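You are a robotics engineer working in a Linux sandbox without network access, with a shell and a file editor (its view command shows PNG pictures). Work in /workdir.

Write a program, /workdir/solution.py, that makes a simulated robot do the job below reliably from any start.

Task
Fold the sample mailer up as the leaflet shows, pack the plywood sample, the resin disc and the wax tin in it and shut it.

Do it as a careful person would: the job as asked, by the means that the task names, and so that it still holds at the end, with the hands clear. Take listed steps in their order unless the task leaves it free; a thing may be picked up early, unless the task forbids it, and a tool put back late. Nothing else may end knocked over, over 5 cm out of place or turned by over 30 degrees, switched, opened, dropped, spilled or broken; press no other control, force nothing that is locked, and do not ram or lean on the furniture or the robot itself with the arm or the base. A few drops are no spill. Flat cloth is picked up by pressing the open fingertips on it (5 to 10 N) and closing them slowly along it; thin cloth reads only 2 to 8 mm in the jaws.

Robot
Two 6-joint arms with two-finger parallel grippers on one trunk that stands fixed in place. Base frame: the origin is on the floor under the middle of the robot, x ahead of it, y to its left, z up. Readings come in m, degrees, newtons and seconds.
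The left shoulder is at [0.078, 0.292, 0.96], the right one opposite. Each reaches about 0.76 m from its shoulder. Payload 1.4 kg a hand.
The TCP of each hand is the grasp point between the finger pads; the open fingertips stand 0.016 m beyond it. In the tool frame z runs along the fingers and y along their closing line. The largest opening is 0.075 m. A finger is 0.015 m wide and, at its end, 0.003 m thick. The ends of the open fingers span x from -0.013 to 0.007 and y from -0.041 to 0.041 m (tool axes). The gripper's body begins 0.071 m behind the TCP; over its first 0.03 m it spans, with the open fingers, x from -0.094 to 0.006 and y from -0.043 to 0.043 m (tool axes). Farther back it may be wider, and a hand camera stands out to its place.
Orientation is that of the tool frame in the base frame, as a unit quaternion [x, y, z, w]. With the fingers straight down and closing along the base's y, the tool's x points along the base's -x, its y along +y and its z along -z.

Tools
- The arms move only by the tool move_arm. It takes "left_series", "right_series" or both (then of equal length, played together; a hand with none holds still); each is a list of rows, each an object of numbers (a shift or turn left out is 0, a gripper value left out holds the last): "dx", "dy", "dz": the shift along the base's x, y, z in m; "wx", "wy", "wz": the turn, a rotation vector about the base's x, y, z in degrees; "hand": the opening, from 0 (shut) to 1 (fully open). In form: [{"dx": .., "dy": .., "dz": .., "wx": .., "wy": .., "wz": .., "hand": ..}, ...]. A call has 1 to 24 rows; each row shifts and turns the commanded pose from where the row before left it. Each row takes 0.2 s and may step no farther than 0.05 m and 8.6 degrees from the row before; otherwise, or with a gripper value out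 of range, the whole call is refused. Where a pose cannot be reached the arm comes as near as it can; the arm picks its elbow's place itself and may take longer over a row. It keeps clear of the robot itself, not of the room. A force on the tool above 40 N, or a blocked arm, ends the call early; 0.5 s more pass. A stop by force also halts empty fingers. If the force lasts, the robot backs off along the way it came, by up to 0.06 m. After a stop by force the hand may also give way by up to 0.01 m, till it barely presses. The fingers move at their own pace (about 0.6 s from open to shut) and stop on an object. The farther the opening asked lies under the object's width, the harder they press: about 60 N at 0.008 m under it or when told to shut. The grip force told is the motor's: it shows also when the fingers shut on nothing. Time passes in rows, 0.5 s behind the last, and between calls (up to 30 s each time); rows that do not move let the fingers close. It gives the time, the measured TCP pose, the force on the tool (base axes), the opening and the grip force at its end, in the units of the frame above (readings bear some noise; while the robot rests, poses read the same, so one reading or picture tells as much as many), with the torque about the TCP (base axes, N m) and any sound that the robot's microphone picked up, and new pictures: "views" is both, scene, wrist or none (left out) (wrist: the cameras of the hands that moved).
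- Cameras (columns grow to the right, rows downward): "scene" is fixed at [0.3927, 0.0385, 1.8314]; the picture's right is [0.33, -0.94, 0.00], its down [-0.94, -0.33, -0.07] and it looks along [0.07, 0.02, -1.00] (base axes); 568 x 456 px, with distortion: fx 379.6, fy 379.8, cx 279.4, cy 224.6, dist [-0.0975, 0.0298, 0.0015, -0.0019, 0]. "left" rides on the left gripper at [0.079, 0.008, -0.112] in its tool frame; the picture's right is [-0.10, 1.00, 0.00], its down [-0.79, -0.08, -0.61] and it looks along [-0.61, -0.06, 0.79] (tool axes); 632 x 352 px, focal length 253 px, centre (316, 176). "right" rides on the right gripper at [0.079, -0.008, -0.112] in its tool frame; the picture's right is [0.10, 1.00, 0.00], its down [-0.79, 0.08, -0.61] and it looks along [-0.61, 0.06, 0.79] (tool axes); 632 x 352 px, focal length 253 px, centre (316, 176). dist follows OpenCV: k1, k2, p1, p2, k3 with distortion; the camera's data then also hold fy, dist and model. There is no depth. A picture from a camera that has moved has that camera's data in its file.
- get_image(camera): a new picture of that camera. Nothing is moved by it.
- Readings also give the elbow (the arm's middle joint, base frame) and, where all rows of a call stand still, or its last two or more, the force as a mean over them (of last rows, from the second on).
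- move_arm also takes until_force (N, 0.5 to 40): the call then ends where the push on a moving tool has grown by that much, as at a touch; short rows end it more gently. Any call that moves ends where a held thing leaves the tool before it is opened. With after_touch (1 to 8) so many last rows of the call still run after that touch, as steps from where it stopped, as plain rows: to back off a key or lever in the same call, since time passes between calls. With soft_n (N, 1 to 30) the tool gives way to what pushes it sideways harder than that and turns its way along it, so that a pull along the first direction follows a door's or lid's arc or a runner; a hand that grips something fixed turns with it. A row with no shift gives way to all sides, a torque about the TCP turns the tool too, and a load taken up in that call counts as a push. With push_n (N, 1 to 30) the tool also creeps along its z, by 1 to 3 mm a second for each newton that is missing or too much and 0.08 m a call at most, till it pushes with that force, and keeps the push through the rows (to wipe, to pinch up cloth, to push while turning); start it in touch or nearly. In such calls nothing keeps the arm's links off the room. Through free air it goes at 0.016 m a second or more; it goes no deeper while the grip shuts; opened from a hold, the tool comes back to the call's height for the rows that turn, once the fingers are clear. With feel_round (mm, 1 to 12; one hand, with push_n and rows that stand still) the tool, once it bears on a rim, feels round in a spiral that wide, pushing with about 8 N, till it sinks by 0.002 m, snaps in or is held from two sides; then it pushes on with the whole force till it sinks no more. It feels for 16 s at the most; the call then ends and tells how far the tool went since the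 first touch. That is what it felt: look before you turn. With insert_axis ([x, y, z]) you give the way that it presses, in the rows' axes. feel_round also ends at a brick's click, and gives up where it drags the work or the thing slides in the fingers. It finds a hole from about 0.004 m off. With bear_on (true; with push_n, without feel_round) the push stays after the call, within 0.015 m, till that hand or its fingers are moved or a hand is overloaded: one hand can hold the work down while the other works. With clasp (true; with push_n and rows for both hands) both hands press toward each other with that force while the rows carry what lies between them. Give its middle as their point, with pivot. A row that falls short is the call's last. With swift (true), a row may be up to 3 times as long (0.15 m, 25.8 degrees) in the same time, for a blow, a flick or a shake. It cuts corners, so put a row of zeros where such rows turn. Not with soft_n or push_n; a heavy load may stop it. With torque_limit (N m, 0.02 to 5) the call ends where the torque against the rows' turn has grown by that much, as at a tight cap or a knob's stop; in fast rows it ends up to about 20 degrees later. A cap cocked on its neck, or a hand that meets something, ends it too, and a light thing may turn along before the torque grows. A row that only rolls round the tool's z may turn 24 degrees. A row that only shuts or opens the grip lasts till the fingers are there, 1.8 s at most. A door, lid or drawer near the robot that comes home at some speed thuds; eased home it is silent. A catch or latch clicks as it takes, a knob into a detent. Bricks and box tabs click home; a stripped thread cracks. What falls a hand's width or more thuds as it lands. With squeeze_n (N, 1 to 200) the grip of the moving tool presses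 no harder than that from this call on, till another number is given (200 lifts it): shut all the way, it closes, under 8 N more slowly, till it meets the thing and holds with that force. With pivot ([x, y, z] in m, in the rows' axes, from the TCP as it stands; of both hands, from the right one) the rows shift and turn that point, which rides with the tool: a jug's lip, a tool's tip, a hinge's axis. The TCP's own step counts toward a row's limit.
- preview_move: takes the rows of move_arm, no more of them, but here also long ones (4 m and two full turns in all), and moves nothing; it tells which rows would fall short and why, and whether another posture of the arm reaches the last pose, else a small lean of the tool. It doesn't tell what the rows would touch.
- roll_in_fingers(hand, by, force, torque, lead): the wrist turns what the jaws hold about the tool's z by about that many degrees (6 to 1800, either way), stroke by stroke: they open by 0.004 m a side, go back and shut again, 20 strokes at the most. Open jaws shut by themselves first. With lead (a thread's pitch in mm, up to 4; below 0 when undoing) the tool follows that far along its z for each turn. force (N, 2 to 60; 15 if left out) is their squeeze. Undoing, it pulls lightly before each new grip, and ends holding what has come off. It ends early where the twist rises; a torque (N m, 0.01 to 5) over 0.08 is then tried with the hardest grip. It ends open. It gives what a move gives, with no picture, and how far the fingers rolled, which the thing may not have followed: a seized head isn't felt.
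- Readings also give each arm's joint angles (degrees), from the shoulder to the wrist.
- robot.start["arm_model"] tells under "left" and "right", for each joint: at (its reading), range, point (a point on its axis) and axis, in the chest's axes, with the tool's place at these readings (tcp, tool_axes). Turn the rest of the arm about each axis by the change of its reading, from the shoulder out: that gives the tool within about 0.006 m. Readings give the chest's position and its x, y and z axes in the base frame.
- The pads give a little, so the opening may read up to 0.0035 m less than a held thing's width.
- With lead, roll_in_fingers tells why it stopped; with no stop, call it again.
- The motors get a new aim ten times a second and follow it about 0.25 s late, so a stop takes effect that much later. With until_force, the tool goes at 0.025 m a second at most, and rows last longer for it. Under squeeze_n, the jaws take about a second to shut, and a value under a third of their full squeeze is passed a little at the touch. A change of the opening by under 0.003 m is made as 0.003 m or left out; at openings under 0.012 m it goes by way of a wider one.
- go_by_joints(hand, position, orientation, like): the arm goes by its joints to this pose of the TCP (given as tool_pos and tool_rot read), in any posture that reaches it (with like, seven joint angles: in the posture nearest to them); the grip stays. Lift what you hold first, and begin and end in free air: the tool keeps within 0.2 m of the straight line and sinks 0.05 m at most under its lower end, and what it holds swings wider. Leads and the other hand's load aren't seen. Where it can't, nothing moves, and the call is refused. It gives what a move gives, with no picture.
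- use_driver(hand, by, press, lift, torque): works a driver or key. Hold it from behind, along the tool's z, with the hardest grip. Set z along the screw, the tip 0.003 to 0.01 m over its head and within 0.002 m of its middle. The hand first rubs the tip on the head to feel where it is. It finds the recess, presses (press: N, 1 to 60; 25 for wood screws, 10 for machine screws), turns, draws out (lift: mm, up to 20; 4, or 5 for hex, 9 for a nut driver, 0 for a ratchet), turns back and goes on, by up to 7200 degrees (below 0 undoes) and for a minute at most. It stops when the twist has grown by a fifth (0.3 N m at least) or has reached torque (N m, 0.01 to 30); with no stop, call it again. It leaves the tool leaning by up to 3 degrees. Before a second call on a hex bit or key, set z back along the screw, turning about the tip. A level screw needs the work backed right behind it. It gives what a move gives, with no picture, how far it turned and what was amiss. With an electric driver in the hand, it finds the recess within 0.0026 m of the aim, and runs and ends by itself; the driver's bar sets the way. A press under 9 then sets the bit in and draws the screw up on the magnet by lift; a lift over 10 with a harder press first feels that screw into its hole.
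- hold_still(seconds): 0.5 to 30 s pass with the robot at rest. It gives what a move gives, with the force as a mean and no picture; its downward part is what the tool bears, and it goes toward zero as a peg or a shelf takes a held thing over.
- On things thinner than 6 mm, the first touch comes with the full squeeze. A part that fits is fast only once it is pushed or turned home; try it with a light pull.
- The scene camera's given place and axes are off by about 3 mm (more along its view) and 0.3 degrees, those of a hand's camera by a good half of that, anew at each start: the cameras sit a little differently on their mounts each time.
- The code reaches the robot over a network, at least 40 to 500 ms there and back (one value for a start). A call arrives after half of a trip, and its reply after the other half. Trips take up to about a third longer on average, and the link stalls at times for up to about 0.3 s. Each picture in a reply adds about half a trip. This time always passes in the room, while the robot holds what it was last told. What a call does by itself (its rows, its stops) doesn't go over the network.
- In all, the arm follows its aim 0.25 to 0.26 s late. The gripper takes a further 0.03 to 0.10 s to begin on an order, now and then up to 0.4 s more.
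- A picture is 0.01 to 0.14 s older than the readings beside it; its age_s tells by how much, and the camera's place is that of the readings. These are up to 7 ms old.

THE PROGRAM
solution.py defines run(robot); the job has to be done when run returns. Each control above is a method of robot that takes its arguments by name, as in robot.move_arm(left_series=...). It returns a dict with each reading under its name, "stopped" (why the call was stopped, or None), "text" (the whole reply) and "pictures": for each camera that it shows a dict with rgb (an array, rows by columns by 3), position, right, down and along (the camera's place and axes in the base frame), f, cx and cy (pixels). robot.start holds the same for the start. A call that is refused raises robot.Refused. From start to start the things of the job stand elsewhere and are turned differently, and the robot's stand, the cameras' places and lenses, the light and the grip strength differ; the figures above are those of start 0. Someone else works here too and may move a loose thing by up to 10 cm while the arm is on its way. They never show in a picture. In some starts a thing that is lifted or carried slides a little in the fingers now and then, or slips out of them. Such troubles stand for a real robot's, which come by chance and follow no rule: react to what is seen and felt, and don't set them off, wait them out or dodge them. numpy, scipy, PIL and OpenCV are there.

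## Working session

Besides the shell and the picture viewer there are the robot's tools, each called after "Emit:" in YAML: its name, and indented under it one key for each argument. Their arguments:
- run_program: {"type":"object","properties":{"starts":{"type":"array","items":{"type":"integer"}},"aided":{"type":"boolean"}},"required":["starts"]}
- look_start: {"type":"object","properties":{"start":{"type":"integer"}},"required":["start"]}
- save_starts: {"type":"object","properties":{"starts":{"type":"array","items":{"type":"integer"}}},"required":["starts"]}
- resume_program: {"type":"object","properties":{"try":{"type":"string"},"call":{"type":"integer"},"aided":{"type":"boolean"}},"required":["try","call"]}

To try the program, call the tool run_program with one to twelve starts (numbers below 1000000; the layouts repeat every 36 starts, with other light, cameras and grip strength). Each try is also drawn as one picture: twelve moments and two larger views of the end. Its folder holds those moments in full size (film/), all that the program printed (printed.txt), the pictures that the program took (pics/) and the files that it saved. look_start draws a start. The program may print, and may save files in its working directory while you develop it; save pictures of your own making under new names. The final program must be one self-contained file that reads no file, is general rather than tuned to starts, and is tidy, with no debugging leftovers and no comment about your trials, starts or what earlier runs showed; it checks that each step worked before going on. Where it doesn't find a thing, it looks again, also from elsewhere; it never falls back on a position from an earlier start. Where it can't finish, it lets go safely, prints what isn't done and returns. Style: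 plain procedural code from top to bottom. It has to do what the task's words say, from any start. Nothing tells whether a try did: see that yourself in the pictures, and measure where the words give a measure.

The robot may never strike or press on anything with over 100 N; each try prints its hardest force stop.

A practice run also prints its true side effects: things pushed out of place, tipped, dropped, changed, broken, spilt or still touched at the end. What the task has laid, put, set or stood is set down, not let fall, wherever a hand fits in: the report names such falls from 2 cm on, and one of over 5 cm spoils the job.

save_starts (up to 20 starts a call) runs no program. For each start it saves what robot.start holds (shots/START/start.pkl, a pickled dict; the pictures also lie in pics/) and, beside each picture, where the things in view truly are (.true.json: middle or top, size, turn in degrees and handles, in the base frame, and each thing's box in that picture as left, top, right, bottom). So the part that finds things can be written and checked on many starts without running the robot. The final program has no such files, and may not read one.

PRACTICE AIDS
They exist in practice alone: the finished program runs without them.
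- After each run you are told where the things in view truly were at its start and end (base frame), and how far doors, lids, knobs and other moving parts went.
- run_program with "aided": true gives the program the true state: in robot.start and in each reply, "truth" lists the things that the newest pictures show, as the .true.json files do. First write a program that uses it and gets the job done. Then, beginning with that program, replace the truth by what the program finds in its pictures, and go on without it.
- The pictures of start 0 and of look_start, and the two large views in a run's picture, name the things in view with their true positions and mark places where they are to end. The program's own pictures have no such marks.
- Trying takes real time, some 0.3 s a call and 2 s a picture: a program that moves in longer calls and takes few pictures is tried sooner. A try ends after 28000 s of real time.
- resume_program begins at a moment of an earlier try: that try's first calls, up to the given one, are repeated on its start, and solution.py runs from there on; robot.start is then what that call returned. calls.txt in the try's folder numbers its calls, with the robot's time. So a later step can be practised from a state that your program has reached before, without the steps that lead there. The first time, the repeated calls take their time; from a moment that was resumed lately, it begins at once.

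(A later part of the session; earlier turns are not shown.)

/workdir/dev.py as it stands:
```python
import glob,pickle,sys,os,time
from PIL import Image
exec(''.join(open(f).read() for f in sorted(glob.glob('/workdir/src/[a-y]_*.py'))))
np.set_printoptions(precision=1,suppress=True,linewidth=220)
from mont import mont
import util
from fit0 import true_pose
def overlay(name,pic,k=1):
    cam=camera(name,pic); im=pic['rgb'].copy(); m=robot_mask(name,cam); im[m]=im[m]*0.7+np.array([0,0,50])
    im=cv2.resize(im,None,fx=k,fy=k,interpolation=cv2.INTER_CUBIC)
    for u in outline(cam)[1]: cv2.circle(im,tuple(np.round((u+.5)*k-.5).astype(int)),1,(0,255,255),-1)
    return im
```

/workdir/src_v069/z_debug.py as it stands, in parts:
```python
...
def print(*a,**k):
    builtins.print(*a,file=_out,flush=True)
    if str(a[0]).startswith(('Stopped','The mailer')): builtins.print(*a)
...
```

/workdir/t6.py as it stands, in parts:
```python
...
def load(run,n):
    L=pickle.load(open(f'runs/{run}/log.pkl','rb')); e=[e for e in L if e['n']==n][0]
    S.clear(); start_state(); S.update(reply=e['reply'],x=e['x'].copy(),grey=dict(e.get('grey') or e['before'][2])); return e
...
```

```bash
cd /workdir && cat src/g_pack.py src/h_shut.py src/y_main.py src/z_debug.py
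```

```text
# ---------------------------------------------------------------- packing

PLACE_IN_BOX = {PLY: (53, 0), DISC: (-53, 19), TIN: (-7, -10)}
TRAIL = 3.0


def in_box(place):
    """A place on the table, with its yaw, in the mailer's frame."""
    r, origin = mailer_frame()
    return np.array([*(r.T @ ([*place[:2], TABLE] - origin))[:2], wrap(2 * (place[2] - S["x"][POSE][2])) / 2])


def look_in_box(hand, items):
    """Looks into the box from its end, and notes where these items lie in it, as far as they are seen there."""
    travel(hand, at(hand, (50, -38, 110), held(180, 17, -90), 75), 110)
    may_have_slid(2, 1)
    look(hand)
    view = shoot(hand)
    for item in items:
        score, place = find_in_box(item, view)
        say(f'in box {item} {score:.2f} {in_box(place)}')
        if score > 0.45 and (abs(in_box(place)[:2]) < (80, 35)).all():
            S["packed"][item] = in_box(place)
    things()
    go(hand, at(hand, (190, -45, 110), held(130, 20, -45), 70))


def place_for(item):
    """The place in the box, near the usual one, where the item and the fingers keep clear of what lies there."""
    half = SIZE[item][0] / 2
    outline = np.vstack([footprint(item, 0), [[s * (half + 8), y] for s in (1, -1) for y in (-10, 8)]])
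    others = [np.float32(footprint(other, yaw) + [x, y]) for other, (x, y, yaw) in S["packed"].items()]

    def merit(place):
        room = [-cv2.pointPolygonTest(other, tuple(point), True) for other in others for point in outline + place]
        return min([5, *room]) - 0.04 * np.linalg.norm(place - np.array(PLACE_IN_BOX[item]))

    ys = [y for y in range(-13, 20) if SIZE[item][1] / 2 - 37 <= y <= 41 - SIZE[item][1] / 2]
    return max([PLACE_IN_BOX[item], *[(x, y) for x in range(-55, 56, 2) for y in ys[::2]]], key=merit)


def slide_in_fingers(item):
    """How far ahead of the fingertips the item sits. The disc is seen too nearly edge on for that."""
    hand = HAND_FOR[item]
    if item == DISC:
        return 0.0
    tip = true_arm(hand)[0] + true_arm(hand)[1] @ TIP
    score, place = find_item(item, shoot(hand), tip, 24, tip_height(hand) - S["grasp height"])
    ahead = (in_box(place) - in_box(tip))[1]
    say(f'in hand {item} {score:.2f} {ahead:.1f}', hand)
    return ahead if score > 0.4 and abs(ahead) > 5 else 0.0


def put_in(item):
    """Carries the item in the hand into the box and sets it down there; False if that does not work out."""
    hand, lean, low = HAND_FOR[item], PACKING_LEAN[item], S["grasp height"]
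    beside, tool, _ = at(hand, (300, -18, 0), tilted(0, lean))
    carry(item, beside + tool @ TIP, tool)
    go(hand, at(hand, (185, -18, low + 29), tilted(0, lean)))
    may_have_slid(2, 1)
    look(hand)
    ahead = slide_in_fingers(item)
    things()
    if not holds(item) or abs(ahead) > 14:
        return False
    x, y = np.array(place_for(item)) * [-SIDE[hand], 1] - [TRAIL, ahead]
    tool = tilted(-np.sign(x) * np.interp(abs(x), [30, 50], [0, 11]), lean)
    go(hand, at(hand, (160, -18, low + 79), tool), at(hand, (x, -12, low + 79), tool))
    for shift in (0, 4, -4, 7):
        go(hand, at(hand, (x + shift, y, low + 69), tool))
        if not holds(item):
            return False
        follow(hand, [at(hand, (x + shift, y, low + z), tool) for z in (49, 29, 17, 9)], speed=70)
        say(f'lowered at {x + shift:.0f} {y:.0f}', hand)
        if tip_of(hand)[2] < low + 14:
            break
    else:
        go(hand, at(hand, (x, y, low + 69), tool), at(hand, (x, -12, low + 79), tool),
           at(hand, (185, -18, low + 79), tool))
        return False
    release(item, 6)
    say('released', hand)
    (x, y, _), opening = tip_of(hand), aimed(hand)[2]
    go(hand, at(hand, (x, y, 45), tool, opening), at(hand, (x, y - 4, 90), tool, opening), speed=90)
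    go(hand, at(hand, (max(x, 30), -35, 110), tilted(0, 25), opening))
    return True


def pack(item):
    hand = HAND_FOR[item]
    for _ in range(6):
        if pick(item, [PACKING_LEAN[item]]) is None:
            park(item)
            continue
        if not put_in(item) and holds(item):
            beside, tool, _ = at(hand, (300, -18, 0), tilted(0, PACKING_LEAN[item]))
            if set_down(item, [*(beside + tool @ TIP)[:2], S["x"][POSE][2]], tool):
                continue
        go(hand, (*aimed(hand)[:2], SIZE[item][0] + 6), squeeze_n=200)
        S["carried"] = None
        look_in_box(hand, [*S["packed"], item])
        if item in S["packed"]:
            del S["items"][item]
            go(hand, aside(hand), speed=250)
            return
        search_items([item])
    raise Trouble(f"the {item} cannot be packed")


# ---------------------------------------------------------------- shutting

SHUT_HEIGHT = 63.0


def fold_wing(hand):
    """Sweeps a wing forward with one finger, till the jaws can pinch it against the lid."""
    tool = held(180, 55, 0)
    r, shift = panel_frames(folds())["lid"]
    _, lid, z = r @ [0, 156, CARD / 2] + shift

    def front_pad(x, y):
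        return at(hand, (x, lid + y, z), tool, max(0, 14 - y), 1)

    go(hand, at(hand, (175, 20, 130), held(160, 50, 0)), at(hand, (160, lid + 30, z), held(165, 55, 0)), front_pad(117, 30))
    say('behind', hand, finger=1)
    follow(hand, [front_pad(*place) for place in ((117, -5), (113, -22), (102, -34), (86, -39), (70, -36), (60, -28))])
    go(hand, at(hand, (58, lid - 4, z), tool, 42))
    go(hand, at(hand, (58, lid - 4, z), tool, 13))
    wait(3)
    say('pinched', hand)
    go(hand, at(hand, (58, lid - 4, z), tool, 42))
    go(hand, front_pad(66, -36), front_pad(110, -40), at(hand, (165, 0, 130), held(160, 50, 0), 54))
    expect({hand + " wing": 94}, 8)


def on_lid(panel, y, lid, flap, x=0.0, depth=0.0):
    """Where a point of the lid or the flap is at these angles; depth counts from the outer face inward."""
    r, shift = panel_frames({"back": np.interp(lid, [-6, 0, 9], [85, 89, 91]), "lid": lid, "flap": flap})[panel]
    return r @ [x, y, depth] + shift


def bend_flap(hand):
    """Grips the flap by its corner and turns it forward, while the lid is kept from coming along."""
    def grip(lid, flap, opening=0.0, out=0.0):
        tip = on_lid("flap", 219 + 0.5 * out, lid, flap, 58 + 0.87 * out, CARD / 2)
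        return at(hand, tip, turn([lid + flap - 2, 0, 0]) @ held(180, 58, 0), opening)

    lid, flap = folds()["lid"], folds()["flap"]
    go(hand, at(hand, (150, 20, 190), held(165, 50, 0), 40), grip(lid, flap, 40, 50), grip(lid, flap, 40))
    go(hand, grip(lid, flap))
    say('flap gripped', hand)
    follow(hand, [grip(*angles) for angles in ((-3, 20), (-7, 42), (-11, 62), (-14, 82)) if angles[1] > flap])
    wait(3)
    say('flap bent', hand)
    go(hand, grip(-12, 64), grip(-4, 48))
    go(hand, grip(-4, 48, 24))
    go(hand, grip(-4, 48, 24, 60))
    expect({"lid": -3, "flap": 47}, 6)


def shut_lid(hand):
    """Pinches the flap's crease, leads the flap in behind the front wall and presses; True if the lid goes home."""
    def tool(pitch):
        return turn([pitch, 0, 0]) @ held(180, 10, 0)

    def pinch(lid, flap, pitch, slack, gap=0.0):
        opening = min(52, 35 * sin(flap) / cos(lid - pitch) + 2 + slack) if flap > 90 else 52
        return at(hand, on_lid("flap", 194.3 + 35, lid, flap, 22, -gap), tool(pitch), opening, 1)

    def push(lid, pitch, opening):
        return at(hand, on_lid("lid", 166, lid, 90, 22), tool(pitch), opening, -1)

    for _ in range(3):
        before, above = S["x"][POSE].copy(), shifted(pinch(folds()["lid"], folds()["flap"], 14, 0, 14), [0, 0, 22])
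        go(hand, at(hand, (120, 60, 215), held(170, 35, -45), 52), above)
        may_have_slid(2, 1)
        look("scene", *HANDS)
        say('above flap'); est()
        if abs(S["x"][POSE] - before).max() < 10:
            break
    lid, flap = folds()["lid"], folds()["flap"]
    go(hand, pinch(lid, flap, 14, 0, 14))
    follow(hand, [pinch(*values) for values in (
        (lid, flap, 12, 0), (4, 62, 10, 0), (8, 82, 8, 0), (10, 100, 6, 12), (11, 114, 5, 7), (13, 126, 5, 0),
        (24, 126, 12, 0), (35, 126, 19, 0), (45, 126, 25, 0), (54, 126, 30, 0), (62, 124, 33, 0))], speed=80)
    go(hand, push(68, 15, 44), push(74, 0, 50), speed=80)
    say('in', hand)
    go(hand, push(82, 0, 50), push(88, 0, 50), speed=60)
    say('down', hand)
    for force in (15, 26):
        press(hand, force, 4)
        height = tip_of(hand, -1)[2]
        say('pressed', hand, finger=-1)
        if height < SHUT_HEIGHT:
            break
    wait(3)
    let_go(hand, 50)
    return height < SHUT_HEIGHT


def fold_wings_and_flap():
    beside = ((165, -40, 130), held(160, 30, 0), 30)
    for holder, worker in (HANDS[::-1], HANDS):
        stand_by(left=beside, right=beside)
        grip_front(holder)
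        for _ in range(3):
            fold_wing(worker)
            if check(worker + " wing", worker) > 85:
                break
        else:
            raise Trouble(f"the {worker} wing does not stay in")
        free_front(holder)
    for _ in range(3):
        stand_by(left=beside, right=beside)
        grip_front("left")
        bend_flap("right")
        free_front("left")
        go("left", at("left", (190, -40, 130), held(150, 30, 0), 60))
        if check("flap", *HANDS, slid=4) > 32:
            return
    raise Trouble("the flap does not stay bent")


def shut_box():
    for _ in range(3):
        home = shut_lid("right")
        expect({"lid": 91, "flap": 88, "back": 91} if home else {"lid": 73, "flap": 102, "back": 91}, 4)
        move(200, **{hand: way_to(hand, at(hand, (190, -20, 130), held(160, 30, 0), 60), 130) for hand in HANDS})
        may_have_slid(6, 3)
        look("scene", *HANDS, guesses=[{"lid": lid, "flap": flap} for lid in range(0, 81, 10) for flap in (45, 75)])
        say('shut'); est()
        if home and folds()["lid"] > 82:
            return
    raise Trouble("the lid does not stay shut")


# ---------------------------------------------------------------- the job

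def begin(robot):
    start_state()
    S.update(robot=robot, reply=robot.start, items={}, packed={}, locked=[], carried=None, clicks=0)
    S["sent"] = {hand: (*read_pose(hand), 75.0) for hand in HANDS}


def arrange():
    survey()
    note('edge', S['edge']); say('surveyed'); est(); things()
    for item in sorted(SIZE, key=lambda item: S["items"][item][0]):
        if abs(S["items"][item][1]) < 350:
            park(item)
    slide_blank()
    say('placed'); est(); things()


def pack_all():
    for item in SIZE:
        if item not in S["packed"]:
            pack(item)


def withdraw():
    """Lets go of whatever the hands hold, and takes them out of the way."""
    wait(0.5)
    S["sent"] = {hand: (*read_pose(hand), S["sent"][hand][2]) for hand in HANDS}
    item = S["carried"]
    if item and holds(item):
        hand, place = HAND_FOR[item], S["items"][item]
        heading, lean = grasp_for(item, place, (PACKING_LEAN[item], 15, 0)) or (0, 0)
        tool = held(heading, lean, heading + 180)
        travel(hand, pose_at(place, 40, tool), 90)
        set_down(item, place, tool)
    for hand in HANDS:
        go(hand, (*aimed(hand)[:2], max(30, aimed(hand)[2])), squeeze_n=200)
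        travel(hand, aside(hand), 130)


STAGES = [("laying out the blank", arrange),
          ("creasing the front and back walls", lambda: lift_walls("right", "left")),
          ("standing them up", lambda: stand_walls("right", "left")),
          ("folding in the left ears", lambda: fold_ears("left")),
          ("folding in the right ears", lambda: fold_ears("right")),
          ("locking the side walls", lock_sides),
          ("packing the samples", pack_all),
          ("folding the wings and the flap", fold_wings_and_flap),
          ("shutting the lid", shut_box)]


def attempt(step):
    """Runs a step; returns what went wrong, or None."""
    try:
        step()
    except (Trouble, S["robot"].Refused) as error:
        note('TROUBLE', error)
        return str(error)
    return None


def run(robot):
    begin(robot)
    for k, (_, stage) in enumerate(STAGES):
        note('== stage', k)
        trouble = attempt(stage)
        if trouble:
            attempt(withdraw)
            trouble = attempt(stage)
        if trouble:
            attempt(withdraw)
            print(f"Stopped because {trouble}. Not done: {'; '.join(name for name, _ in STAGES[k:])}.")
            return
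        checkpoint()
    attempt(withdraw)
    print("The mailer is folded, packed and shut.")
# ==== development only
import pickle, copy, time, os
np.set_printoptions(precision=1, suppress=True, linewidth=220)
LOG=[]; MOVES=[]; T0=time.time()
import builtins, traceback
_out=open('debug.txt','w')
def print(*a,**k):
    builtins.print(*a,file=_out,flush=True)
    if str(a[0]).startswith(('Stopped','The mailer')): builtins.print(*a)
SHORT={'front wall':'front','back wall':'back','lid':'lid','tuck flap':'flap'}
for _h in HANDS:
    SHORT.update({_h+' '+a:_h+' '+b for a,b in (('front ear','front ear'),('back ear','back ear'),('lid wing','wing'),('outer wall','outer'),('wall top','top'),('inner wall','inner'))})
def abbr(n): return ''.join(w[0] for w in n.split()).upper() if ' ' in n else n
def truth_of(r):
    T={k:t for k,(n,t) in S.get('T',{}).items() if n>S['n']-3}
    T.update({t['name']:t for t in (r.get('truth') or []) if t['name'] not in T or S.get('last',0)>=S['T'][t['name']][0]})
    return T,{SHORT[k[14:]]:t['now'] for k,t in T.items() if k[14:] in SHORT}
def say(tag,*hands,**kw):
    r=S['reply']; T,A=truth_of(r); m=T.get('sample mailer')
    print(f"#{S.get('n',0)} {r['time']:.0f}s/{time.time()-T0:.0f} {tag}",*[f"{h[0].upper()} {tip_of(h,kw.get('finger',0))} F{np.array(r[h+'_force'])} o{r[h+'_opening']*1000:.0f}" for h in hands],
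          ' '.join(f"{abbr(k)}={A[k]:.1f}" for k in CREASES if k in A and abs(A[k])>=0.3), (f"M{np.array(m['centre'])*1000} {m['yaw']:.0f} t{m['tilt']}" if m else ''),flush=True)
def est(tag=''):
    sd=np.sqrt(np.diag(S['cov']))[FOLDS]
    print('   est',tag,S['x'][POSE],' '.join(f"{abbr(k)}={a:.0f}~{s:.0f}" for (k,a),s in zip(folds().items(),sd) if abs(a)>=2),flush=True)
_take=take
def take(reply):
    S['n']=S['last']=S.get('n',0)+1
    extra=[x for x in reply['text'].split('\n') if x and not x.startswith(('left_','right_','time','chest','stops so far')) and 'joints allow' not in x]
    if any('as much as was asked' in x for x in extra): pass
    elif extra or reply['stopped']: print('   !!',S['n'],[x[:260] for x in extra] or reply['stopped'],flush=True)
    MOVES.append((S['n'],copy.deepcopy(S['sent']),{k:v for k,v in reply.items() if k!='pictures'},S['x'].copy()))
    return _take(reply)
_use=use_picture
def use_picture(name,picture):
    before=(S['x'].copy(),S['cov'].copy(),dict(S['grey']))
    share=_use(name,picture)
    LOG.append(dict(n=S['n'],name=name,picture=picture,reply={k:v for k,v in S['reply'].items() if k!='pictures'},before=before,x=S['x'].copy(),share=share))
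    if share<0.7: print('   pic',S['n'],name,round(share,2))
    return share
def note(*a): print('   ',*a,flush=True)
def merge(r):
    """keeps the newest truth of each thing"""
    if r.get('truth'):
        for t in r['truth']: S.setdefault('T',{})[t['name']]=(S['n'],t)
def photo(name):
    r=S['robot'].get_image(camera=name); S['n']=S.get('n',0)+1; merge(r)
    if 'click' in r['text']: print('   !! click in picture'); S['clicks']+=r['text'].count('click')
    return r['pictures'][name]
def shoot(name):
    picture=photo(name)
    LOG.append(dict(n=S['n'],name=name,picture=picture,reply={k:v for k,v in S['reply'].items() if k!='pictures'},x=S['x'].copy(),shot=True,grey=dict(S['grey'])))
    return view_of(name,picture)
def things():
    T=truth_of(S['reply'])[0]
    print('   true',*[f"{n[:3]} {np.array(T[n]['centre'])*1000} y{T[n]['yaw']:.0f} t{T[n].get('tilt')}" for n in SIZE if n in T],'| est',*[f"{n[:3]} {p}" for n,p in S['items'].items()],flush=True)
def checkpoint():
    pickle.dump({k:v for k,v in S.items() if k!='robot'},open(f"state_{S['n']}.pkl",'wb')); print('   checkpoint',S['n'],flush=True)
def restore(robot,path):
    S.update(pickle.load(open(path,'rb'))); S['robot']=robot; S['reply']=dict(S['reply'],**{k:v for k,v in robot.start.items() if k!='pictures'}) if 'left_tool_pos' in robot.start else S['reply']
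def aided_start(robot):
    start_state(); S.update(robot=robot,reply=robot.start,pictures={},n=0)
    S['sent']={h:(*read_pose(h),75.0) for h in HANDS}
    m=truth_of(robot.start)[0]['sample mailer']
    for j,v in enumerate([m['centre'][0]*1000,m['centre'][1]*1000,m['yaw']]): reset(j,v,0.6)
def snap(*names):
    for n in names: photo(n)
_run=run
def run(robot):
    try: experiment(robot)
    except Exception: print('Stopped by',traceback.format_exc()[-900:])
    finally: pickle.dump(LOG,open('log.pkl','wb')); pickle.dump(MOVES,open('moves.pkl','wb'))
def sync():
    """aided: take mailer pose and folds from the truth"""
    T,A=truth_of(S['reply']); m=T.get('sample mailer')
    if m:
        for j,v in enumerate([m['centre'][0]*1000,m['centre'][1]*1000,m['yaw']]): reset(j,v,0.6)
    expect(A,0.5)
def rewind(robot,run,state,n):
    """state of an earlier checkpoint, with the commands and estimate of call n of that run"""
    restore(robot,f'/workdir/runs/{state}')
    m=[m for m in pickle.load(open(f'/workdir/runs/{run}/moves.pkl','rb')) if m[0]<=n][-1]
    S['sent'],S['x'],S['n']=m[1],m[3],n
    if 'left_tool_pos' not in robot.start or robot.start['time']==0: S['reply']=m[2]
def tab(hand,tag):
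    A=truth_of(S['reply'])[1]; o,t,i=[A.get(hand+' '+k,np.nan) for k in('outer','top','inner')]; r=S['reply']
    print(f"#{S['n']} {tag} fr={A.get('front',np.nan):.1f} bk={A.get('back',np.nan):.1f} O={o:.1f} T={t:.1f} I={i:.1f} tab x={98.2+58*cos(o)+6.9*cos(o+t)+59.2*cos(o+t+i):.2f} z={1.3+58*sin(o)+6.9*sin(o+t)+59.2*sin(o+t+i):.2f} open {r[hand+'_opening']*1000:.1f} grip {r[hand+'_grip_force']:.0f} F{np.array(r[hand+'_force'])} tip {tip_of(hand)}",flush=True)
def full(hand,tag,cams=('scene','left','right')):
    A={}
    for c in cams: snap(c); A.update(truth_of(S['reply'])[1])
    o,t,i=[A.get(hand+' '+k,np.nan) for k in('outer','top','inner')]; r=S['reply']
    print(f"#{S['n']} {tag} O={o:.1f} T={t:.1f} I={i:.1f} x={98.2+58*cos(o)+6.9*cos(o+t)+59.2*cos(o+t+i):.1f} fr={A.get('front',np.nan):.1f} bk={A.get('back',np.nan):.1f}",*[f"| {h[0]} {tip_of(h)} F{np.array(r[h+'_force'])} o{r[h+'_opening']*1000:.1f} g{r[h+'_grip_force']:.0f}" for h in (hand,OTHER[hand])],flush=True)
```

```bash
cd /workdir; cat d20.py f.sh; tail -32 runs/069_start42/debug.txt | cut -c1-260
```

```text
# d20.py RUN HAND A B KEYS [finger]: per call: tip (est mailer frame), aim, force, true angles, mailer
import sys,pickle
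exec(open('/workdir/dev.py').read())
run,hand,a,b,keys=sys.argv[1],sys.argv[2],int(sys.argv[3]),int(sys.argv[4]),sys.argv[5].split(',')
f=int(sys.argv[6]) if len(sys.argv)>6 else 0
SH={'front wall':'front','back wall':'back','lid':'lid','tuck flap':'flap'}
for h in HANDS: SH.update({h+' '+x:h[0].upper()+y for x,y in (('front ear','FE'),('back ear','BE'),('lid wing','W'),('outer wall','O'),('wall top','T'),('inner wall','I'))})
start_state(); np.set_printoptions(precision=1,suppress=True,linewidth=200)
for n,sent,r,x in pickle.load(open(f'/workdir/runs/{run}/moves.pkl','rb')):
    if a<=n<=b:
        S.update(x=x,reply=r,sent=sent); T={t['name']:t for t in r.get('truth') or []}
        A={SH[k[14:]]:t['now'] for k,t in T.items() if k[14:] in SH}; m=T.get('sample mailer')
        print(n,'tip',tip_of(hand,f),'aim',local(hand,aimed(hand),f),'F',np.array(r[hand+'_force']),'o%.0f'%(r[hand+'_opening']*1000),' '.join(f'{k}={A[k]:.0f}' for k in keys if k in A),(f"M{np.array(m['centre'])*1000} {m['yaw']:.0f} t{m['tilt']}" if m else ''))
#!/bin/bash
# f.sh RUN START FROM TO [drop-regex]: lines between two stage marks
sed -n "/== stage $3/,/== stage $4/p" runs/$1_start$2/debug.txt | sed -E "s/ (${5:-xxx})=[-0-9.~]+//g; s/np\.(float|int)64//g" | cut -c1-${W:-200}
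   true ply [424. -41. 752.] y-93 t0 res [442.  65. 751.] y150 t0 wax [408.  20. 752.] y-12 t0 | est wax [504. 461.   0.]
   checkpoint 621
    == stage 7
#633 731s/1318 front gripped R [ 50.3 -50.2  35.5] F[ 0.4 -0.4 22.1] o2 front=89.6 back=89.3 lid=-1.2 LW=14.6 LO=89.5 LT=94.3 RBE=89.4 RW=-1.2 RO=89.5 RT=94.3 RI=85.0 M[421.  10. 741.] -93 t0
#634 733s/1325 behind L [117.6  79.7 110. ] F[ 7.8  0.1 -1.1] o0 front=89.7 back=89.4 lid=-1.2 LBE=89.4 LW=14.6 LT=94.3 RBE=89.4 RW=-1.2 RO=89.5 RT=94.3 RI=85.0 M[421.  10. 742.] -93 t0
#643 746s/1360 pinched L [ 58.9  43.2 108.7] F[-2.3  1.2 -0.1] o13 front=89.8 flap=1.2 LBE=89.4 LW=162.8 LT=94.4 LI=84.9 RBE=89.4 RO=89.5 RT=94.4 RI=84.9 M[421.  10. 742.] -93 t0
#647 749s/1371 check left wing front=89.8 back=89.3 lid=-0.6 LW=93.5 LO=89.5 LT=94.4 RFE=89.4 RBE=89.4 RW=-1.2 RO=89.5 RT=94.4 RI=84.9 M[421.  10. 742.] -93 t0
   est  [411.1   8.1 -93.3] front=90~0 back=88~0 LFE=89~2 LBE=89~2 LW=94~3 LO=88~0 LT=90~2 LI=90~2 RFE=89~2 RBE=89~2 RO=88~0 RT=89~2 RI=90~2
#662 763s/1398 front gripped L [ 48.8 -47.5  35.4] F[-1.3  1.  22.9] o2 front=89.9 back=89.4 lid=-0.6 LBE=89.4 LW=93.5 LO=89.5 LT=94.4 LI=84.9 RW=-1.1 RO=89.5 RT=94.4 M[422.  10. 742.] -93 t0
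#663 765s/1405 behind R [118.   76.2 109.9] F[-1.   0.2  0.2] o0 front=90.0 back=89.4 lid=-0.6 LBE=89.4 LW=93.5 LO=89.5 LT=94.4 LI=84.9 RW=-1.1 RO=89.5 RT=94.4 M[422.  10. 742.] -93 t0
#672 778s/1440 pinched R [ 59.7  41.9 109.6] F[1.7 0.4 1.1] o13 front=90.0 lid=0.7 flap=1.1 LBE=89.4 LW=93.5 LO=89.5 LT=94.5 LI=84.8 RW=163.1 RT=94.5 RI=84.8 M[422.  10. 741.] -93 t0
#676 781s/1450 check right wing front=90.0 back=89.8 LFE=89.4 LBE=89.4 LW=93.5 LO=89.5 LT=94.5 LI=84.8 RW=93.7 RO=89.5 RT=94.5 M[422.  10. 742.] -93 t0
   est  [411.8   6.  -92.5] front=90~0 back=89~0 LFE=89~2 LBE=89~2 LW=93~2 LO=88~0 LT=90~2 LI=90~2 RFE=89~2 RBE=88~2 RW=95~8 RO=88~0 RT=90~2 RI=90~2
#691 796s/1477 front gripped L [ 49.  -47.9  34.3] F[-2.8  2.8 23.4] o2 front=90.0 back=89.8 LW=93.5 LO=89.5 LT=94.5 LI=84.8 RW=93.7 RO=89.5 RT=94.5 RI=84.8 M[421.  10. 741.] -93 t0
#693 800s/1486 flap gripped R [ 59.1  48.7 173.4] F[-2.2  0.4  0. ] o2 front=90.1 back=90.0 lid=0.3 flap=-2.6 LW=93.5 LO=89.5 LT=94.5 LI=84.8 RW=93.7 RT=94.5 RI=84.8 M[421.  10. 742.] -93 t0
#698 808s/1513 flap bent R [ 58.1  58.7 155. ] F[-3.3 -3.2  3.8] o2 front=90.1 back=84.6 lid=-14.2 flap=84.7 LW=93.5 LO=89.5 LT=94.5 LI=84.8 RW=93.7 RT=94.5 RI=84.8 M[422.  10. 741.] -92 t0
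#708 817s/1536 check flap back=89.2 lid=-0.9 flap=42.5 LFE=89.4 LW=93.5 LO=89.5 LT=94.5 LI=84.8 RW=93.7 RO=89.5 RT=94.5 RI=84.8 M[422.  10. 741.] -92 t0
   est  [413.2   7.5 -92.7] front=90~0 back=89~0 flap=42~1 LFE=89~2 LBE=89~2 LW=93~1 LO=88~0 LT=89~2 LI=90~2 RFE=88~2 RBE=88~2 RW=97~3 RO=88~0 RT=90~2 RI=90~2
   checkpoint 708
    == stage 8
#712 820s/1543 above flap front=90.1 back=89.2 lid=-0.9 flap=42.5 LFE=89.4 LW=93.5 LO=89.5 LT=94.5 LI=84.8 RW=93.7 RT=94.5 RI=84.8 M[422.  10. 741.] -92 t0
   est  [414.5   7.9 -92.4] front=90~0 back=89~0 flap=42~1 LFE=89~2 LBE=89~2 LW=93~1 LO=88~0 LT=89~2 LI=90~2 RFE=88~2 RBE=88~2 RW=97~3 RO=88~0 RT=89~2 RI=90~2
#725 836s/1571 in R [ 20.6 -31.   78.9] F[-1.7 -2.2  2.2] o51 front=90.3 back=91.3 lid=66.5 flap=77.5 LW=93.4 LO=89.6 LT=94.5 LI=84.7 RW=93.6 RT=94.5 RI=84.8 M[421.  10. 741.] -93 t0
#726 838s/1573 down R [ 20.2 -34.9  65.5] F[1.9 0.8 6.9] o51 front=90.4 back=91.3 lid=82.4 flap=67.7 LW=93.4 LO=89.6 LT=94.5 LI=84.7 RW=93.6 RT=94.5 RI=84.8 M[421.  10. 741.] -93 t0
#730 841s/1579 pressed R [20.1 -9.8 63.1] F[ 0.8 -0.9 13.1] o51 front=91.2 back=91.3 lid=84.7 flap=59.2 LW=93.4 LO=89.6 LT=94.6 LI=84.7 RW=93.6 RT=94.5 RI=84.8 M[421.  10. 741.] -93 t0
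#736 846s/1588 pressed R [22.5 -8.4 60.1] F[-5.1 -1.2 24.7] o51 front=91.3 back=91.3 lid=86.1 flap=46.3 LW=93.4 LO=89.6 LT=94.6 LI=84.7 RW=93.6 RT=94.5 RI=84.7 M[421.  10. 741.] -93 t0
   pic 742 left 0.51
   pic 742 right 0.0
#742 853s/1602 shut front=90.8 back=91.2 lid=52.3 flap=61.8 LW=93.4 LO=89.6 LT=94.6 LI=84.7 RW=93.6 RO=89.6 RT=94.5 RI=84.7 M[416.   9. 741.] -95 t0
   est  [389.3   7.1 -94.6] front=90~0 back=71~1 lid=86~2 flap=74~2 LFE=88~2 LBE=89~2 LW=93~1 LO=88~0 LT=89~2 LI=90~2 RFE=88~2 RBE=87~1 RW=97~3 RO=88~0 RT=89~2 RI=90~2
   checkpoint 742
The mailer is folded, packed and shut.
```

```bash
cd /workdir && cat mock.py; ls *.py
```

```text
# mock.py [x y yaw] : runs solution.py on a kinematic robot; tells reach, chest, table, hand-hand and (with -p) panel gaps
import sys,os,pickle,numpy as np,traceback
args=[a for a in sys.argv[1:] if not a.startswith('-') or a[1].isdigit()]; PAN='-p' in sys.argv; VERB='-v' in sys.argv
pose=[float(a) for a in args[:3]] if args else [393,75,-89]
os.makedirs('/tmp/mock',exist_ok=True); os.chdir('/tmp/mock')
exec(open('/workdir/solution.py').read())
import builtins; print=builtins.print
_c=open('/workdir/chk.py').read(); exec(_c[_c.index('from scipy.spatial'):_c.index('def place(')])
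class Mock:
    class Refused(Exception): pass
    def __init__(s):
        s.start=pickle.load(open('/workdir/shots/15/start.pkl','rb')); s.t=0; s.n=0; s.f=dict(left=0,right=0)
        s.start['truth']=[dict(name='sample mailer',centre=[pose[0]/1000,pose[1]/1000,.741],yaw=pose[2],tilt=0)]
        s.p={h:[np.array(s.start[h+'_tool_pos'])*1000,Rotation.from_quat(s.start[h+'_tool_rot']).as_matrix(),75.] for h in HANDS}
    def reply(s,stopped=None):
        r=dict(s.start,time=s.t,stopped=stopped,text='',pictures={})
        for h,(p,t,o) in s.p.items():
            low=min((p+t@(TIP+[0,f*o/2,0]))[2] for f in(1,-1))-TABLE; s.f[h]=max(0,2-low)*5; p=p+[0,0,max(0,2-low)]
            r.update({h+'_force':[0,0,s.f[h]],h+'_tool_pos':p/1000,h+'_tool_rot':Rotation.from_matrix(t).as_quat(),h+'_opening':o/1000,h+'_joint angles':np.insert(inverse(h,p,t),2,0)})
        return r
    def move_arm(s,**k):
        ser={h:k[h+'_series'] for h in HANDS if h+'_series' in k}; n=max(map(len,ser.values())); assert 1<=n<=24
        s.t+=.6; worst={}; stop=None
        def note(key,v,lim):
            if v<lim: worst[key]=min(worst.get(key,99),round(v))
        for i in range(n):
            s.t+=.2
            for h,rows in ser.items():
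                r=rows[i]; d=np.array([r.get(a,0) for a in('dx','dy','dz')])*1000; w=np.array([r.get(a,0) for a in('wx','wy','wz')],float)
                assert np.linalg.norm(d)<=50.01 and np.linalg.norm(w)<=8.6,(d,w)
                P=s.p[h]; P[0]=P[0]+d; P[1]=turn(w)@P[1]; P[2]=r.get('hand',P[2]/75)*75
                low=min((P[0]+P[1]@(TIP+[0,f*P[2]/2,0]))[2] for f in(1,-1))-TABLE
                if 'until_force' in k and low<0: P[0][2]-=low; stop='touch'
                if 'push_n' in k and low<15: P[0][2]-=low-3
                q=inverse(h,P[0],P[1]); m=np.minimum(q-RANGE[:,0],RANGE[:,1]-q); note(f'{h[0]} j{m.argmin()+1}',m.min(),10)
                if not QUIET and (i%2==0 or i==n-1):
                    c=chest_gap(h,P); note(f'{h[0]} chest {c[1]}',c[0],32); c=table_gap(h,P); note(f'{h[0]} table {c[1]}',c[0],12)
                    if PAN:
                        for kk,v in panel_gaps(h,P,{**folds(),**LIVE},4).items(): note(f'{h[0]} {kk}',v,4)
            if not QUIET and (i%2==0 or i==n-1):
                if apart(balls('left',s.p['left']),balls('right',s.p['right']))<45:
                    g=hands_gap(s.p['left'],s.p['right']); note(f'hands {g[1]}-{g[2]}',g[0],28)
            if stop: break
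        for key in [k for k,v in worst.items() if k.endswith('/finger') and v>=-1 and any(w in k for w in ('bottom',))]: del worst[key]
        if worst and not QUIET:
            st=[f"{f.name}:{f.lineno}" for f in traceback.extract_stack() if f.filename=='<string>' and f.name not in('move','go','run','<lambda>','follow','travel','hold','let_go')][-2:]
            for kk,v in worst.items(): WARN.setdefault(st[0].split(':')[0]+'>'+st[-1] if len(st)>1 and not st[-1].startswith('press') else st[0],{}).setdefault(kk,[]).append(v)
        return s.reply(stop)
    def hold_still(s,seconds): s.t+=seconds; return s.reply()
    def get_image(s,camera): s.t+=.3; return dict(s.reply(),pictures=s.start['pictures'])
LIVE={}; QUIET=False; WARN={}
_against=against; _expect=expect; _follow=follow; FOLLOWING=[0]
def against(hand,panel,spot,angles,*a,**k):
    if FOLLOWING[0]: LIVE.clear(); LIVE.update({n.replace('right',hand):v for n,v in angles.items()})
    return _against(hand,panel,spot,angles,*a,**k)
def follow(*a,**k):
    FOLLOWING[0]=1; r=_follow(*a,**k); FOLLOWING[0]=0; LIVE.clear(); return r
def use_picture(name,picture): return 1.0
best_guess=lambda *a:None
shoot=lambda name:None
things=tab=lambda *a:None
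def find_item(item,view,near=None,reach=0,level=0): return 0.9,(S['items'].get(item,np.zeros(3)) if level<10 else np.array([*near[:2],S['x'][2]]))
holds=lambda item:True
def find_in_box(item,view): return 0.9,np.array([*(mailer_frame()[1]+mailer_frame()[0]@[*PLACE_IN_BOX[item],0])[:2],S['x'][2]])
if not VERB: say=est=lambda *a,**k:None
checkpoint=lambda:None
_press=press
def press(hand,*a,**k):
    if tip_of(hand)[2]<30: _press(hand,*a,**k)
    return True
_free_edge=free_edge
def free_edge(*a):
    p=_free_edge(*a); p[2]=max(p[2],21); return p
_take2=take
def take(reply):
    S["clicks"]+=1; return _take2(reply)
m=Mock(); begin(m); S['x'][POSE]=pose; S['edge']=([int(a[2:]) for a in sys.argv if a.startswith('-e')]+[210])[0]; S['leaflet']=np.zeros((len(XS),len(YS)),np.uint8)
S['items']={PLY:np.array([380,-410,90.]),DISC:np.array([280,-410,90.]),TIN:np.array([300,410,90.])}
for h in HANDS: m.p[h]=list(aside(h)); S['sent'][h]=aside(h)
S['reply']=m.reply()
sel=[int(c) for a in sys.argv if a.startswith('-s') for c in a[2:]]
_ma=m.move_arm
for k,(_,stage) in enumerate(STAGES+[(0,withdraw)]):
    if k==0: continue
    QUIET=bool(sel) and k not in sel
    if not QUIET: print('stage',k)
    stage()
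    for w,d in WARN.items(): print('  ',w,{kk:min(v) for kk,v in d.items()})
    WARN.clear()
    if sel and k>=max(sel): break
print('mock ok, sim time',round(m.t))
chk.py
d1.py
d10.py
d11.py
d12.py
d13.py
d14.py
d15.py
d16.py
d17.py
d2.py
d20.py
d21.py
d22.py
d3.py
d4.py
d5.py
d6.py
d7.py
d8.py
d9.py
dev.py
exp.py
exp2.py
exp_close.py
fit0.py
fit1.py
geo.py
k1.py
k2.py
k3.py
k4.py
k5.py
k6.py
k7.py
k8.py
lib0.py
mock.py
mont.py
opt.py
slide_draft.py
solution.py
t1.py
t10.py
t11.py
t12.py
t2.py
t3.py
t4.py
t5.py
t6.py
t7.py
t8.py
t9.py
top.py
util.py
```

```bash
cd /workdir && python3 d20.py 069_start42 right 712 727 back,lid,flap 1; for s in 37 53; do n=$(grep -m1 "above flap" runs/069_start$s/debug.txt | sed 's/#\([0-9]*\).*/\1/'); echo $s $n; python3 d20.py 069_start$s right $((n+8)) $((n+16)) back,lid,flap 1; done
```

```text
713 tip [ 23.8  36.  183.7] aim [ 22.   39.8 185.6] F [5.4 4.6 1.7] o52 back=89 lid=-1 flap=42 M[422.  10. 741.] -92 t0
714 tip [ 24.1  27.3 176.2] aim [ 22.   29.1 176.6] F [7.8 5.9 2.9] o52 back=89 lid=0 flap=45 M[422.  10. 741.] -92 t0
715 tip [ 23.4  10.3 164.7] aim [ 20.3  10.5 164.7] F [-1.2 -1.   1.5] o52 back=91 lid=6 flap=55 M[422.  10. 741.] -92 t0
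716 tip [ 22.9  -3.8 149.9] aim [ 19.3  -2.4 148.8] F [4.  3.5 4.2] o52 back=91 lid=12 flap=76 M[422.  10. 741.] -92 t0
717 tip [ 24.2  -8.  138.5] aim [ 18.7  -3.5 135. ] F [-2.3 -1.4  5.8] o49 back=91 lid=16 flap=90 M[422.  10. 741.] -92 t0
718 tip [ 24.3  -5.6 128.6] aim [ 17.1   1.4 124.6] F [-3.9 -3.5  5.4] o41 back=91 lid=17 flap=111 M[422.  10. 741.] -92 t0
719 tip [ 21.4   0.6 118.8] aim [ 15.6   6.4 116.8] F [-6.9 -5.2  3. ] o31 back=91 lid=11 flap=130 M[422.  10. 741.] -92 t0
720 tip [ 20.3  -4.5 111.9] aim [ 16.3  -4.8 108.5] F [3.9 1.2 4.9] o31 back=91 lid=16 flap=134 M[422.  10. 741.] -92 t0
721 tip [ 19.8 -11.4 101.8] aim [ 17.8 -18.2  95.9] F [3.7 3.3 5.5] o31 back=91 lid=24 flap=137 M[422.  10. 741.] -92 t0
722 tip [ 19.5 -19.7  89.3] aim [ 19.6 -29.7  81.6] F [1.9 1.9 5.9] o31 back=91 lid=36 flap=137 M[422.  10. 741.] -92 t0
723 tip [ 20.  -27.6  76.5] aim [ 21.6 -36.4  68.8] F [0.4 0.5 4.2] o32 back=91 lid=50 flap=134 M[422.  10. 741.] -93 t0
724 tip [ 20.7 -31.1  67. ] aim [ 23.1 -39.1  58.2] F [-1.8  0.3  6.4] o34 back=91 lid=58 flap=131 M[421.  10. 741.] -93 t0
725 tip [ 20.6 -56.5  77.9] aim [ 22.  -63.6  76.5] F [-1.7 -2.2  2.2] o51 back=91 lid=66 flap=78 M[421.  10. 741.] -93 t0
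726 tip [ 20.4 -60.5  64.7] aim [ 22.  -66.   61.7] F [1.9 0.8 6.9] o51 back=91 lid=82 flap=68 M[421.  10. 741.] -93 t0
727 tip [ 20.2 -60.5  63.4] aim [ 22.  -66.   59.7] F [-0.8 -1.9  7.3] o51 back=91 lid=84 flap=64 M[421.  10. 741.] -93 t0
37 719
727 tip [ 20.6  -3.8 109.4] aim [ 18.1  -4.5 107. ] F [0.5 1.4 6.2] o30 back=91 lid=20 flap=136 M[407.  -9. 741.] -90 t0
728 tip [ 19.7  -8.5 101.5] aim [ 19.3 -18.4  96.3] F [5.5 2.7 4.3] o31 back=91 lid=25 flap=138 M[407.  -9. 741.] -90 t0
729 tip [ 19.5 -16.9  91.6] aim [ 21.1 -32.1  82.3] F [3.2 1.6 4.4] o31 back=91 lid=36 flap=136 M[407.  -9. 741.] -90 t0
730 tip [ 19.3 -28.3  76.8] aim [ 23.  -40.9  68.8] F [3.  1.6 3. ] o32 back=91 lid=53 flap=130 M[406.  -9. 741.] -90 t0
731 tip [ 20.4 -32.6  67.1] aim [ 24.9 -42.9  58.2] F [ 0.  -0.7  4.2] o34 back=91 lid=62 flap=126 M[406.  -9. 741.] -90 t0
732 tip [ 21.  -55.   79.3] aim [ 22.  -63.6  76.5] F [-2.7 -3.2  3.7] o50 back=91 lid=68 flap=105 M[407.  -9. 741.] -90 t0
733 tip [ 20.7 -58.2  64.7] aim [ 22.  -66.   61.7] F [1.5 0.  4.9] o50 back=91 lid=85 flap=94 M[407.  -9. 741.] -90 t0
734 tip [ 20.7 -58.4  62.4] aim [ 22.  -66.   59.2] F [0.9 0.9 4.8] o50 back=91 lid=88 flap=92 M[407.  -9. 741.] -90 t0
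735 tip [ 20.7 -58.8  59.6] aim [ 22.  -66.   56.6] F [ 0.1 -0.2  4.3] o50 back=91 lid=90 flap=89 M[407.  -9. 741.] -90 t0
53 792
800 tip [ 21.3  -3.6 110.4] aim [ 18.4   0.5 109.9] F [2.6 3.8 4.4] o30 back=91 lid=19 flap=135 M[420.  -5. 741.] -86 t0
801 tip [ 19.9  -9.4 102.1] aim [ 19.  -13.7  98.6] F [2.7 1.8 5.8] o31 back=91 lid=24 flap=137 M[420.  -5. 741.] -86 t0
802 tip [ 19.8 -16.9  91.4] aim [ 20.7 -26.8  84.1] F [3.5 1.5 5.4] o31 back=91 lid=35 flap=137 M[420.  -5. 741.] -86 t0
803 tip [ 19.8 -26.1  76.4] aim [ 22.4 -35.7  69.2] F [2.1 1.6 4.8] o32 back=91 lid=50 flap=134 M[420.  -5. 741.] -86 t0
804 tip [ 20.8 -30.9  67. ] aim [ 24.1 -39.3  58.2] F [-0.2 -0.2  6.2] o34 back=91 lid=59 flap=129 M[419.  -5. 741.] -86 t0
805 tip [ 20.  -57.   78.1] aim [ 22.  -63.6  76.5] F [-1.9 -3.7  3.3] o50 back=91 lid=67 flap=105 M[418.  -4. 741.] -86 t0
806 tip [ 19.8 -59.8  63.9] aim [ 22.  -66.   61.7] F [3.8 2.2 4.1] o50 back=91 lid=85 flap=94 M[418.  -4. 741.] -86 t0
807 tip [ 19.7 -60.2  61.3] aim [ 22. -66.  59.] F [0.9 0.1 5.1] o50 back=91 lid=87 flap=92 M[418.  -4. 741.] -86 t0
808 tip [ 19.3 -60.5  58.4] aim [ 22.  -66.   56.5] F [0.9 0.1 5. ] o50 back=91 lid=90 flap=89 M[418.  -4. 741.] -86 t0
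```

```bash
cd /workdir && cat > d23.py <<'E'
# grip force at the close before each drag and at the drag's end
import sys,pickle,re,glob
for d in sorted(glob.glob('/workdir/runs/%s_start*'%sys.argv[1])):
    M={m[0]:m for m in pickle.load(open(d+'/moves.pkl','rb'))}
    for line in open(d+'/debug.txt'):
        m=re.match(r'#(\d+) dragged (\d+).*T=([\d.na]+) I=([\d.na]+).*grip (\d+)',line)
        if m:
            n=int(m[1]); h='left' if M[n][2]['left_opening']<M[n][2]['right_opening'] and M[n][2]['left_opening']>0.004 or M[n][2]['right_opening']<0.004 else 'right'
            print(d[-7:],n,h[0],m[2],'T',m[3],[ (round(M[k][2][h+'_grip_force']),round(M[k][2][h+'_opening']*1000,1)) for k in range(n-5,n+1) if k in M], 'click' if any('click' in M[k][2]['text'] for k in range(n-4,n+2) if k in M) else '')
E
python3 d23.py 069 | head -80
```

```text
start37 429 l 17 T 94.0 [(0, 20.3), (0, 20.3), (26, 8.9), (26, 8.9), (27, 9.0), (27, 9.2)] click
start37 434 l 17 T 94.1 [(27, 9.2), (0, 19.9), (0, 19.9), (32, 9.0), (32, 9.0), (33, 9.0)] 
start37 521 r 17 T 94.0 [(0, 20.3), (0, 20.3), (27, 8.9), (27, 8.9), (28, 9.0), (29, 9.2)] click
start37 528 r 17 T 94.0 [(0, 19.9), (16, 9.2), (16, 9.2), (17, 9.5), (16, 9.3), (16, 9.3)] 
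start38 514 l 17 T 93.1 [(0, 20.5), (18, 9.0), (19, 9.0), (20, 9.4), (22, 9.4), (21, 9.4)] click
start38 521 l 17 T 94.0 [(0, 20.2), (16, 9.4), (15, 9.4), (16, 9.4), (16, 9.4), (17, 9.4)] 
start38 608 r 17 T 94.0 [(0, 20.5), (12, 9.0), (11, 9.4), (12, 9.4), (14, 9.4), (12, 9.4)] click
start38 615 r 17 T 94.0 [(0, 20.2), (13, 9.4), (13, 9.4), (14, 9.4), (13, 9.4), (13, 9.4)] 
start40 438 l 17 T 94.0 [(0, 19.6), (15, 9.0), (15, 9.0), (17, 9.5), (17, 9.5), (17, 9.5)] click
start40 443 l 17 T 94.0 [(17, 9.5), (0, 20.2), (0, 20.4), (34, 9.0), (34, 9.0), (34, 9.0)] 
start40 528 r 17 T 71.0 [(54, 8.4), (0, 20.4), (0, 20.4), (35, 8.7), (35, 8.7), (35, 8.7)] 
start40 534 r 17 T 94.3 [(0, 19.6), (0, 19.6), (16, 9.0), (17, 9.0), (18, 9.2), (20, 9.5)] click
start40 541 r 17 T 94.2 [(0, 20.2), (15, 9.2), (15, 9.2), (15, 9.5), (16, 9.5), (15, 9.2)] 
start42 417 l 17 T 69.8 [(60, 8.4), (0, 20.3), (0, 20.3), (38, 8.6), (39, 8.6), (39, 8.6)] 
start42 424 l 17 T 94.3 [(0, 19.6), (21, 8.7), (21, 8.7), (23, 9.1), (24, 9.3), (24, 9.3)] click
start42 429 l 17 T 94.3 [(24, 9.3), (0, 19.9), (0, 19.9), (36, 8.9), (35, 8.9), (36, 8.9)] 
start42 514 r 17 T 94.1 [(0, 19.6), (22, 8.9), (22, 8.9), (23, 9.1), (23, 9.1), (24, 9.3)] click
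start42 521 r 17 T 94.3 [(0, 20.1), (18, 9.1), (17, 9.1), (18, 9.5), (17, 9.1), (19, 9.3)] 
start44 516 l 17 T 70.6 [(54, 8.5), (0, 20.5), (0, 20.5), (35, 8.5), (35, 8.5), (35, 8.8)] 
start44 523 l 17 T 89.5 [(0, 19.8), (17, 9.0), (17, 9.0), (19, 9.2), (20, 9.5), (19, 9.5)] click
start44 530 l 17 T 93.9 [(0, 20.3), (16, 9.2), (16, 9.2), (17, 9.5), (16, 9.5), (16, 9.5)] 
start44 618 r 17 T 86.3 [(0, 20.5), (0, 20.5), (34, 9.0), (34, 9.0), (34, 9.0), (34, 9.0)] 
start44 623 r 17 T 88.4 [(34, 9.0), (0, 20.0), (0, 20.0), (31, 9.0), (32, 9.0), (32, 9.0)] 
start46 470 l 17 T 70.2 [(57, 8.4), (0, 20.4), (0, 20.4), (38, 8.8), (36, 8.6), (38, 8.6)] 
start46 476 l 17 T 84.9 [(0, 19.7), (0, 19.7), (20, 8.8), (20, 8.8), (22, 9.0), (24, 9.5)] click
start46 483 l 17 T 93.9 [(0, 20.4), (15, 9.2), (15, 9.2), (16, 9.5), (16, 9.5), (16, 9.5)] 
start46 572 r 17 T 94.0 [(0, 20.4), (13, 9.0), (14, 9.2), (15, 9.5), (16, 9.5), (15, 9.2)] click
start46 579 r 17 T 94.1 [(0, 20.4), (15, 9.2), (15, 9.2), (16, 9.5), (15, 9.2), (16, 9.5)] 
start49 432 l 17 T 79.3 [(51, 8.3), (0, 20.5), (0, 20.5), (32, 8.6), (33, 8.6), (34, 9.0)] click
start49 439 l 17 T 94.2 [(0, 19.8), (13, 9.3), (14, 9.3), (14, 9.3), (14, 9.3), (15, 9.3)] 
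start49 513 r 17 T 93.3 [(0, 20.5), (0, 20.5), (32, 8.6), (31, 8.6), (33, 9.0), (34, 9.3)] click
start49 520 r 17 T 94.5 [(0, 19.8), (17, 9.3), (17, 9.3), (18, 9.3), (17, 9.3), (18, 9.3)] 
start50 441 l 17 T 71.2 [(50, 8.4), (0, 20.4), (0, 20.4), (33, 8.7), (32, 8.7), (33, 8.7)] 
start50 448 l 17 T 94.1 [(0, 19.6), (16, 9.0), (17, 9.0), (19, 9.5), (18, 9.2), (19, 9.5)] click
start50 455 l 17 T 94.1 [(0, 20.2), (13, 9.2), (14, 9.2), (15, 9.5), (14, 9.2), (17, 9.2)] 
start50 542 r 17 T 80.3 [(0, 20.4), (0, 20.4), (28, 8.7), (27, 8.7), (29, 8.7), (29, 9.0)] click
start50 549 r 17 T 94.0 [(0, 19.9), (17, 9.2), (17, 9.2), (18, 9.2), (17, 9.2), (18, 9.5)] 
start53 517 l 17 T 80.4 [(0, 20.4), (0, 20.4), (32, 8.6), (32, 8.6), (33, 8.6), (34, 8.8)] click
start53 524 l 17 T 94.5 [(0, 19.9), (16, 9.2), (16, 9.2), (16, 9.5), (16, 9.5), (16, 9.2)] 
start53 600 r 17 T 79.3 [(0, 20.4), (0, 20.4), (33, 8.6), (32, 8.6), (33, 8.6), (34, 9.0)] click
start53 605 r 17 T 81.4 [(34, 9.0), (0, 19.9), (0, 19.9), (32, 8.8), (32, 8.8), (32, 8.8)] click
start55 517 l 17 T 79.9 [(0, 20.4), (0, 20.4), (29, 8.8), (29, 8.8), (30, 8.8), (31, 8.8)] click
start55 524 l 17 T 94.0 [(0, 20.0), (12, 9.2), (12, 9.2), (13, 9.6), (12, 9.6), (12, 9.6)] 
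start55 613 r 17 T 94.0 [(0, 20.4), (11, 9.6), (12, 9.6), (14, 9.2), (15, 9.2), (16, 9.6)] click
start55 620 r 17 T 94.0 [(0, 20.0), (17, 9.2), (17, 9.2), (18, 9.6), (18, 9.6), (17, 9.2)] 
start71 562 l 17 T 89.7 [(0, 20.5), (12, 9.0), (12, 9.4), (14, 9.4), (13, 9.4), (13, 9.4)] click
start71 569 l 17 T 94.0 [(0, 20.2), (15, 9.4), (15, 9.4), (17, 9.4), (16, 9.4), (16, 9.4)] 
start71 660 r 17 T 74.1 [(0, 20.2), (0, 20.2), (36, 8.6), (36, 8.6), (37, 8.6), (37, 8.6)] click
start71 667 r 17 T 94.0 [(0, 19.8), (19, 9.4), (18, 9.4), (20, 9.4), (20, 9.4), (19, 9.4)] 
```

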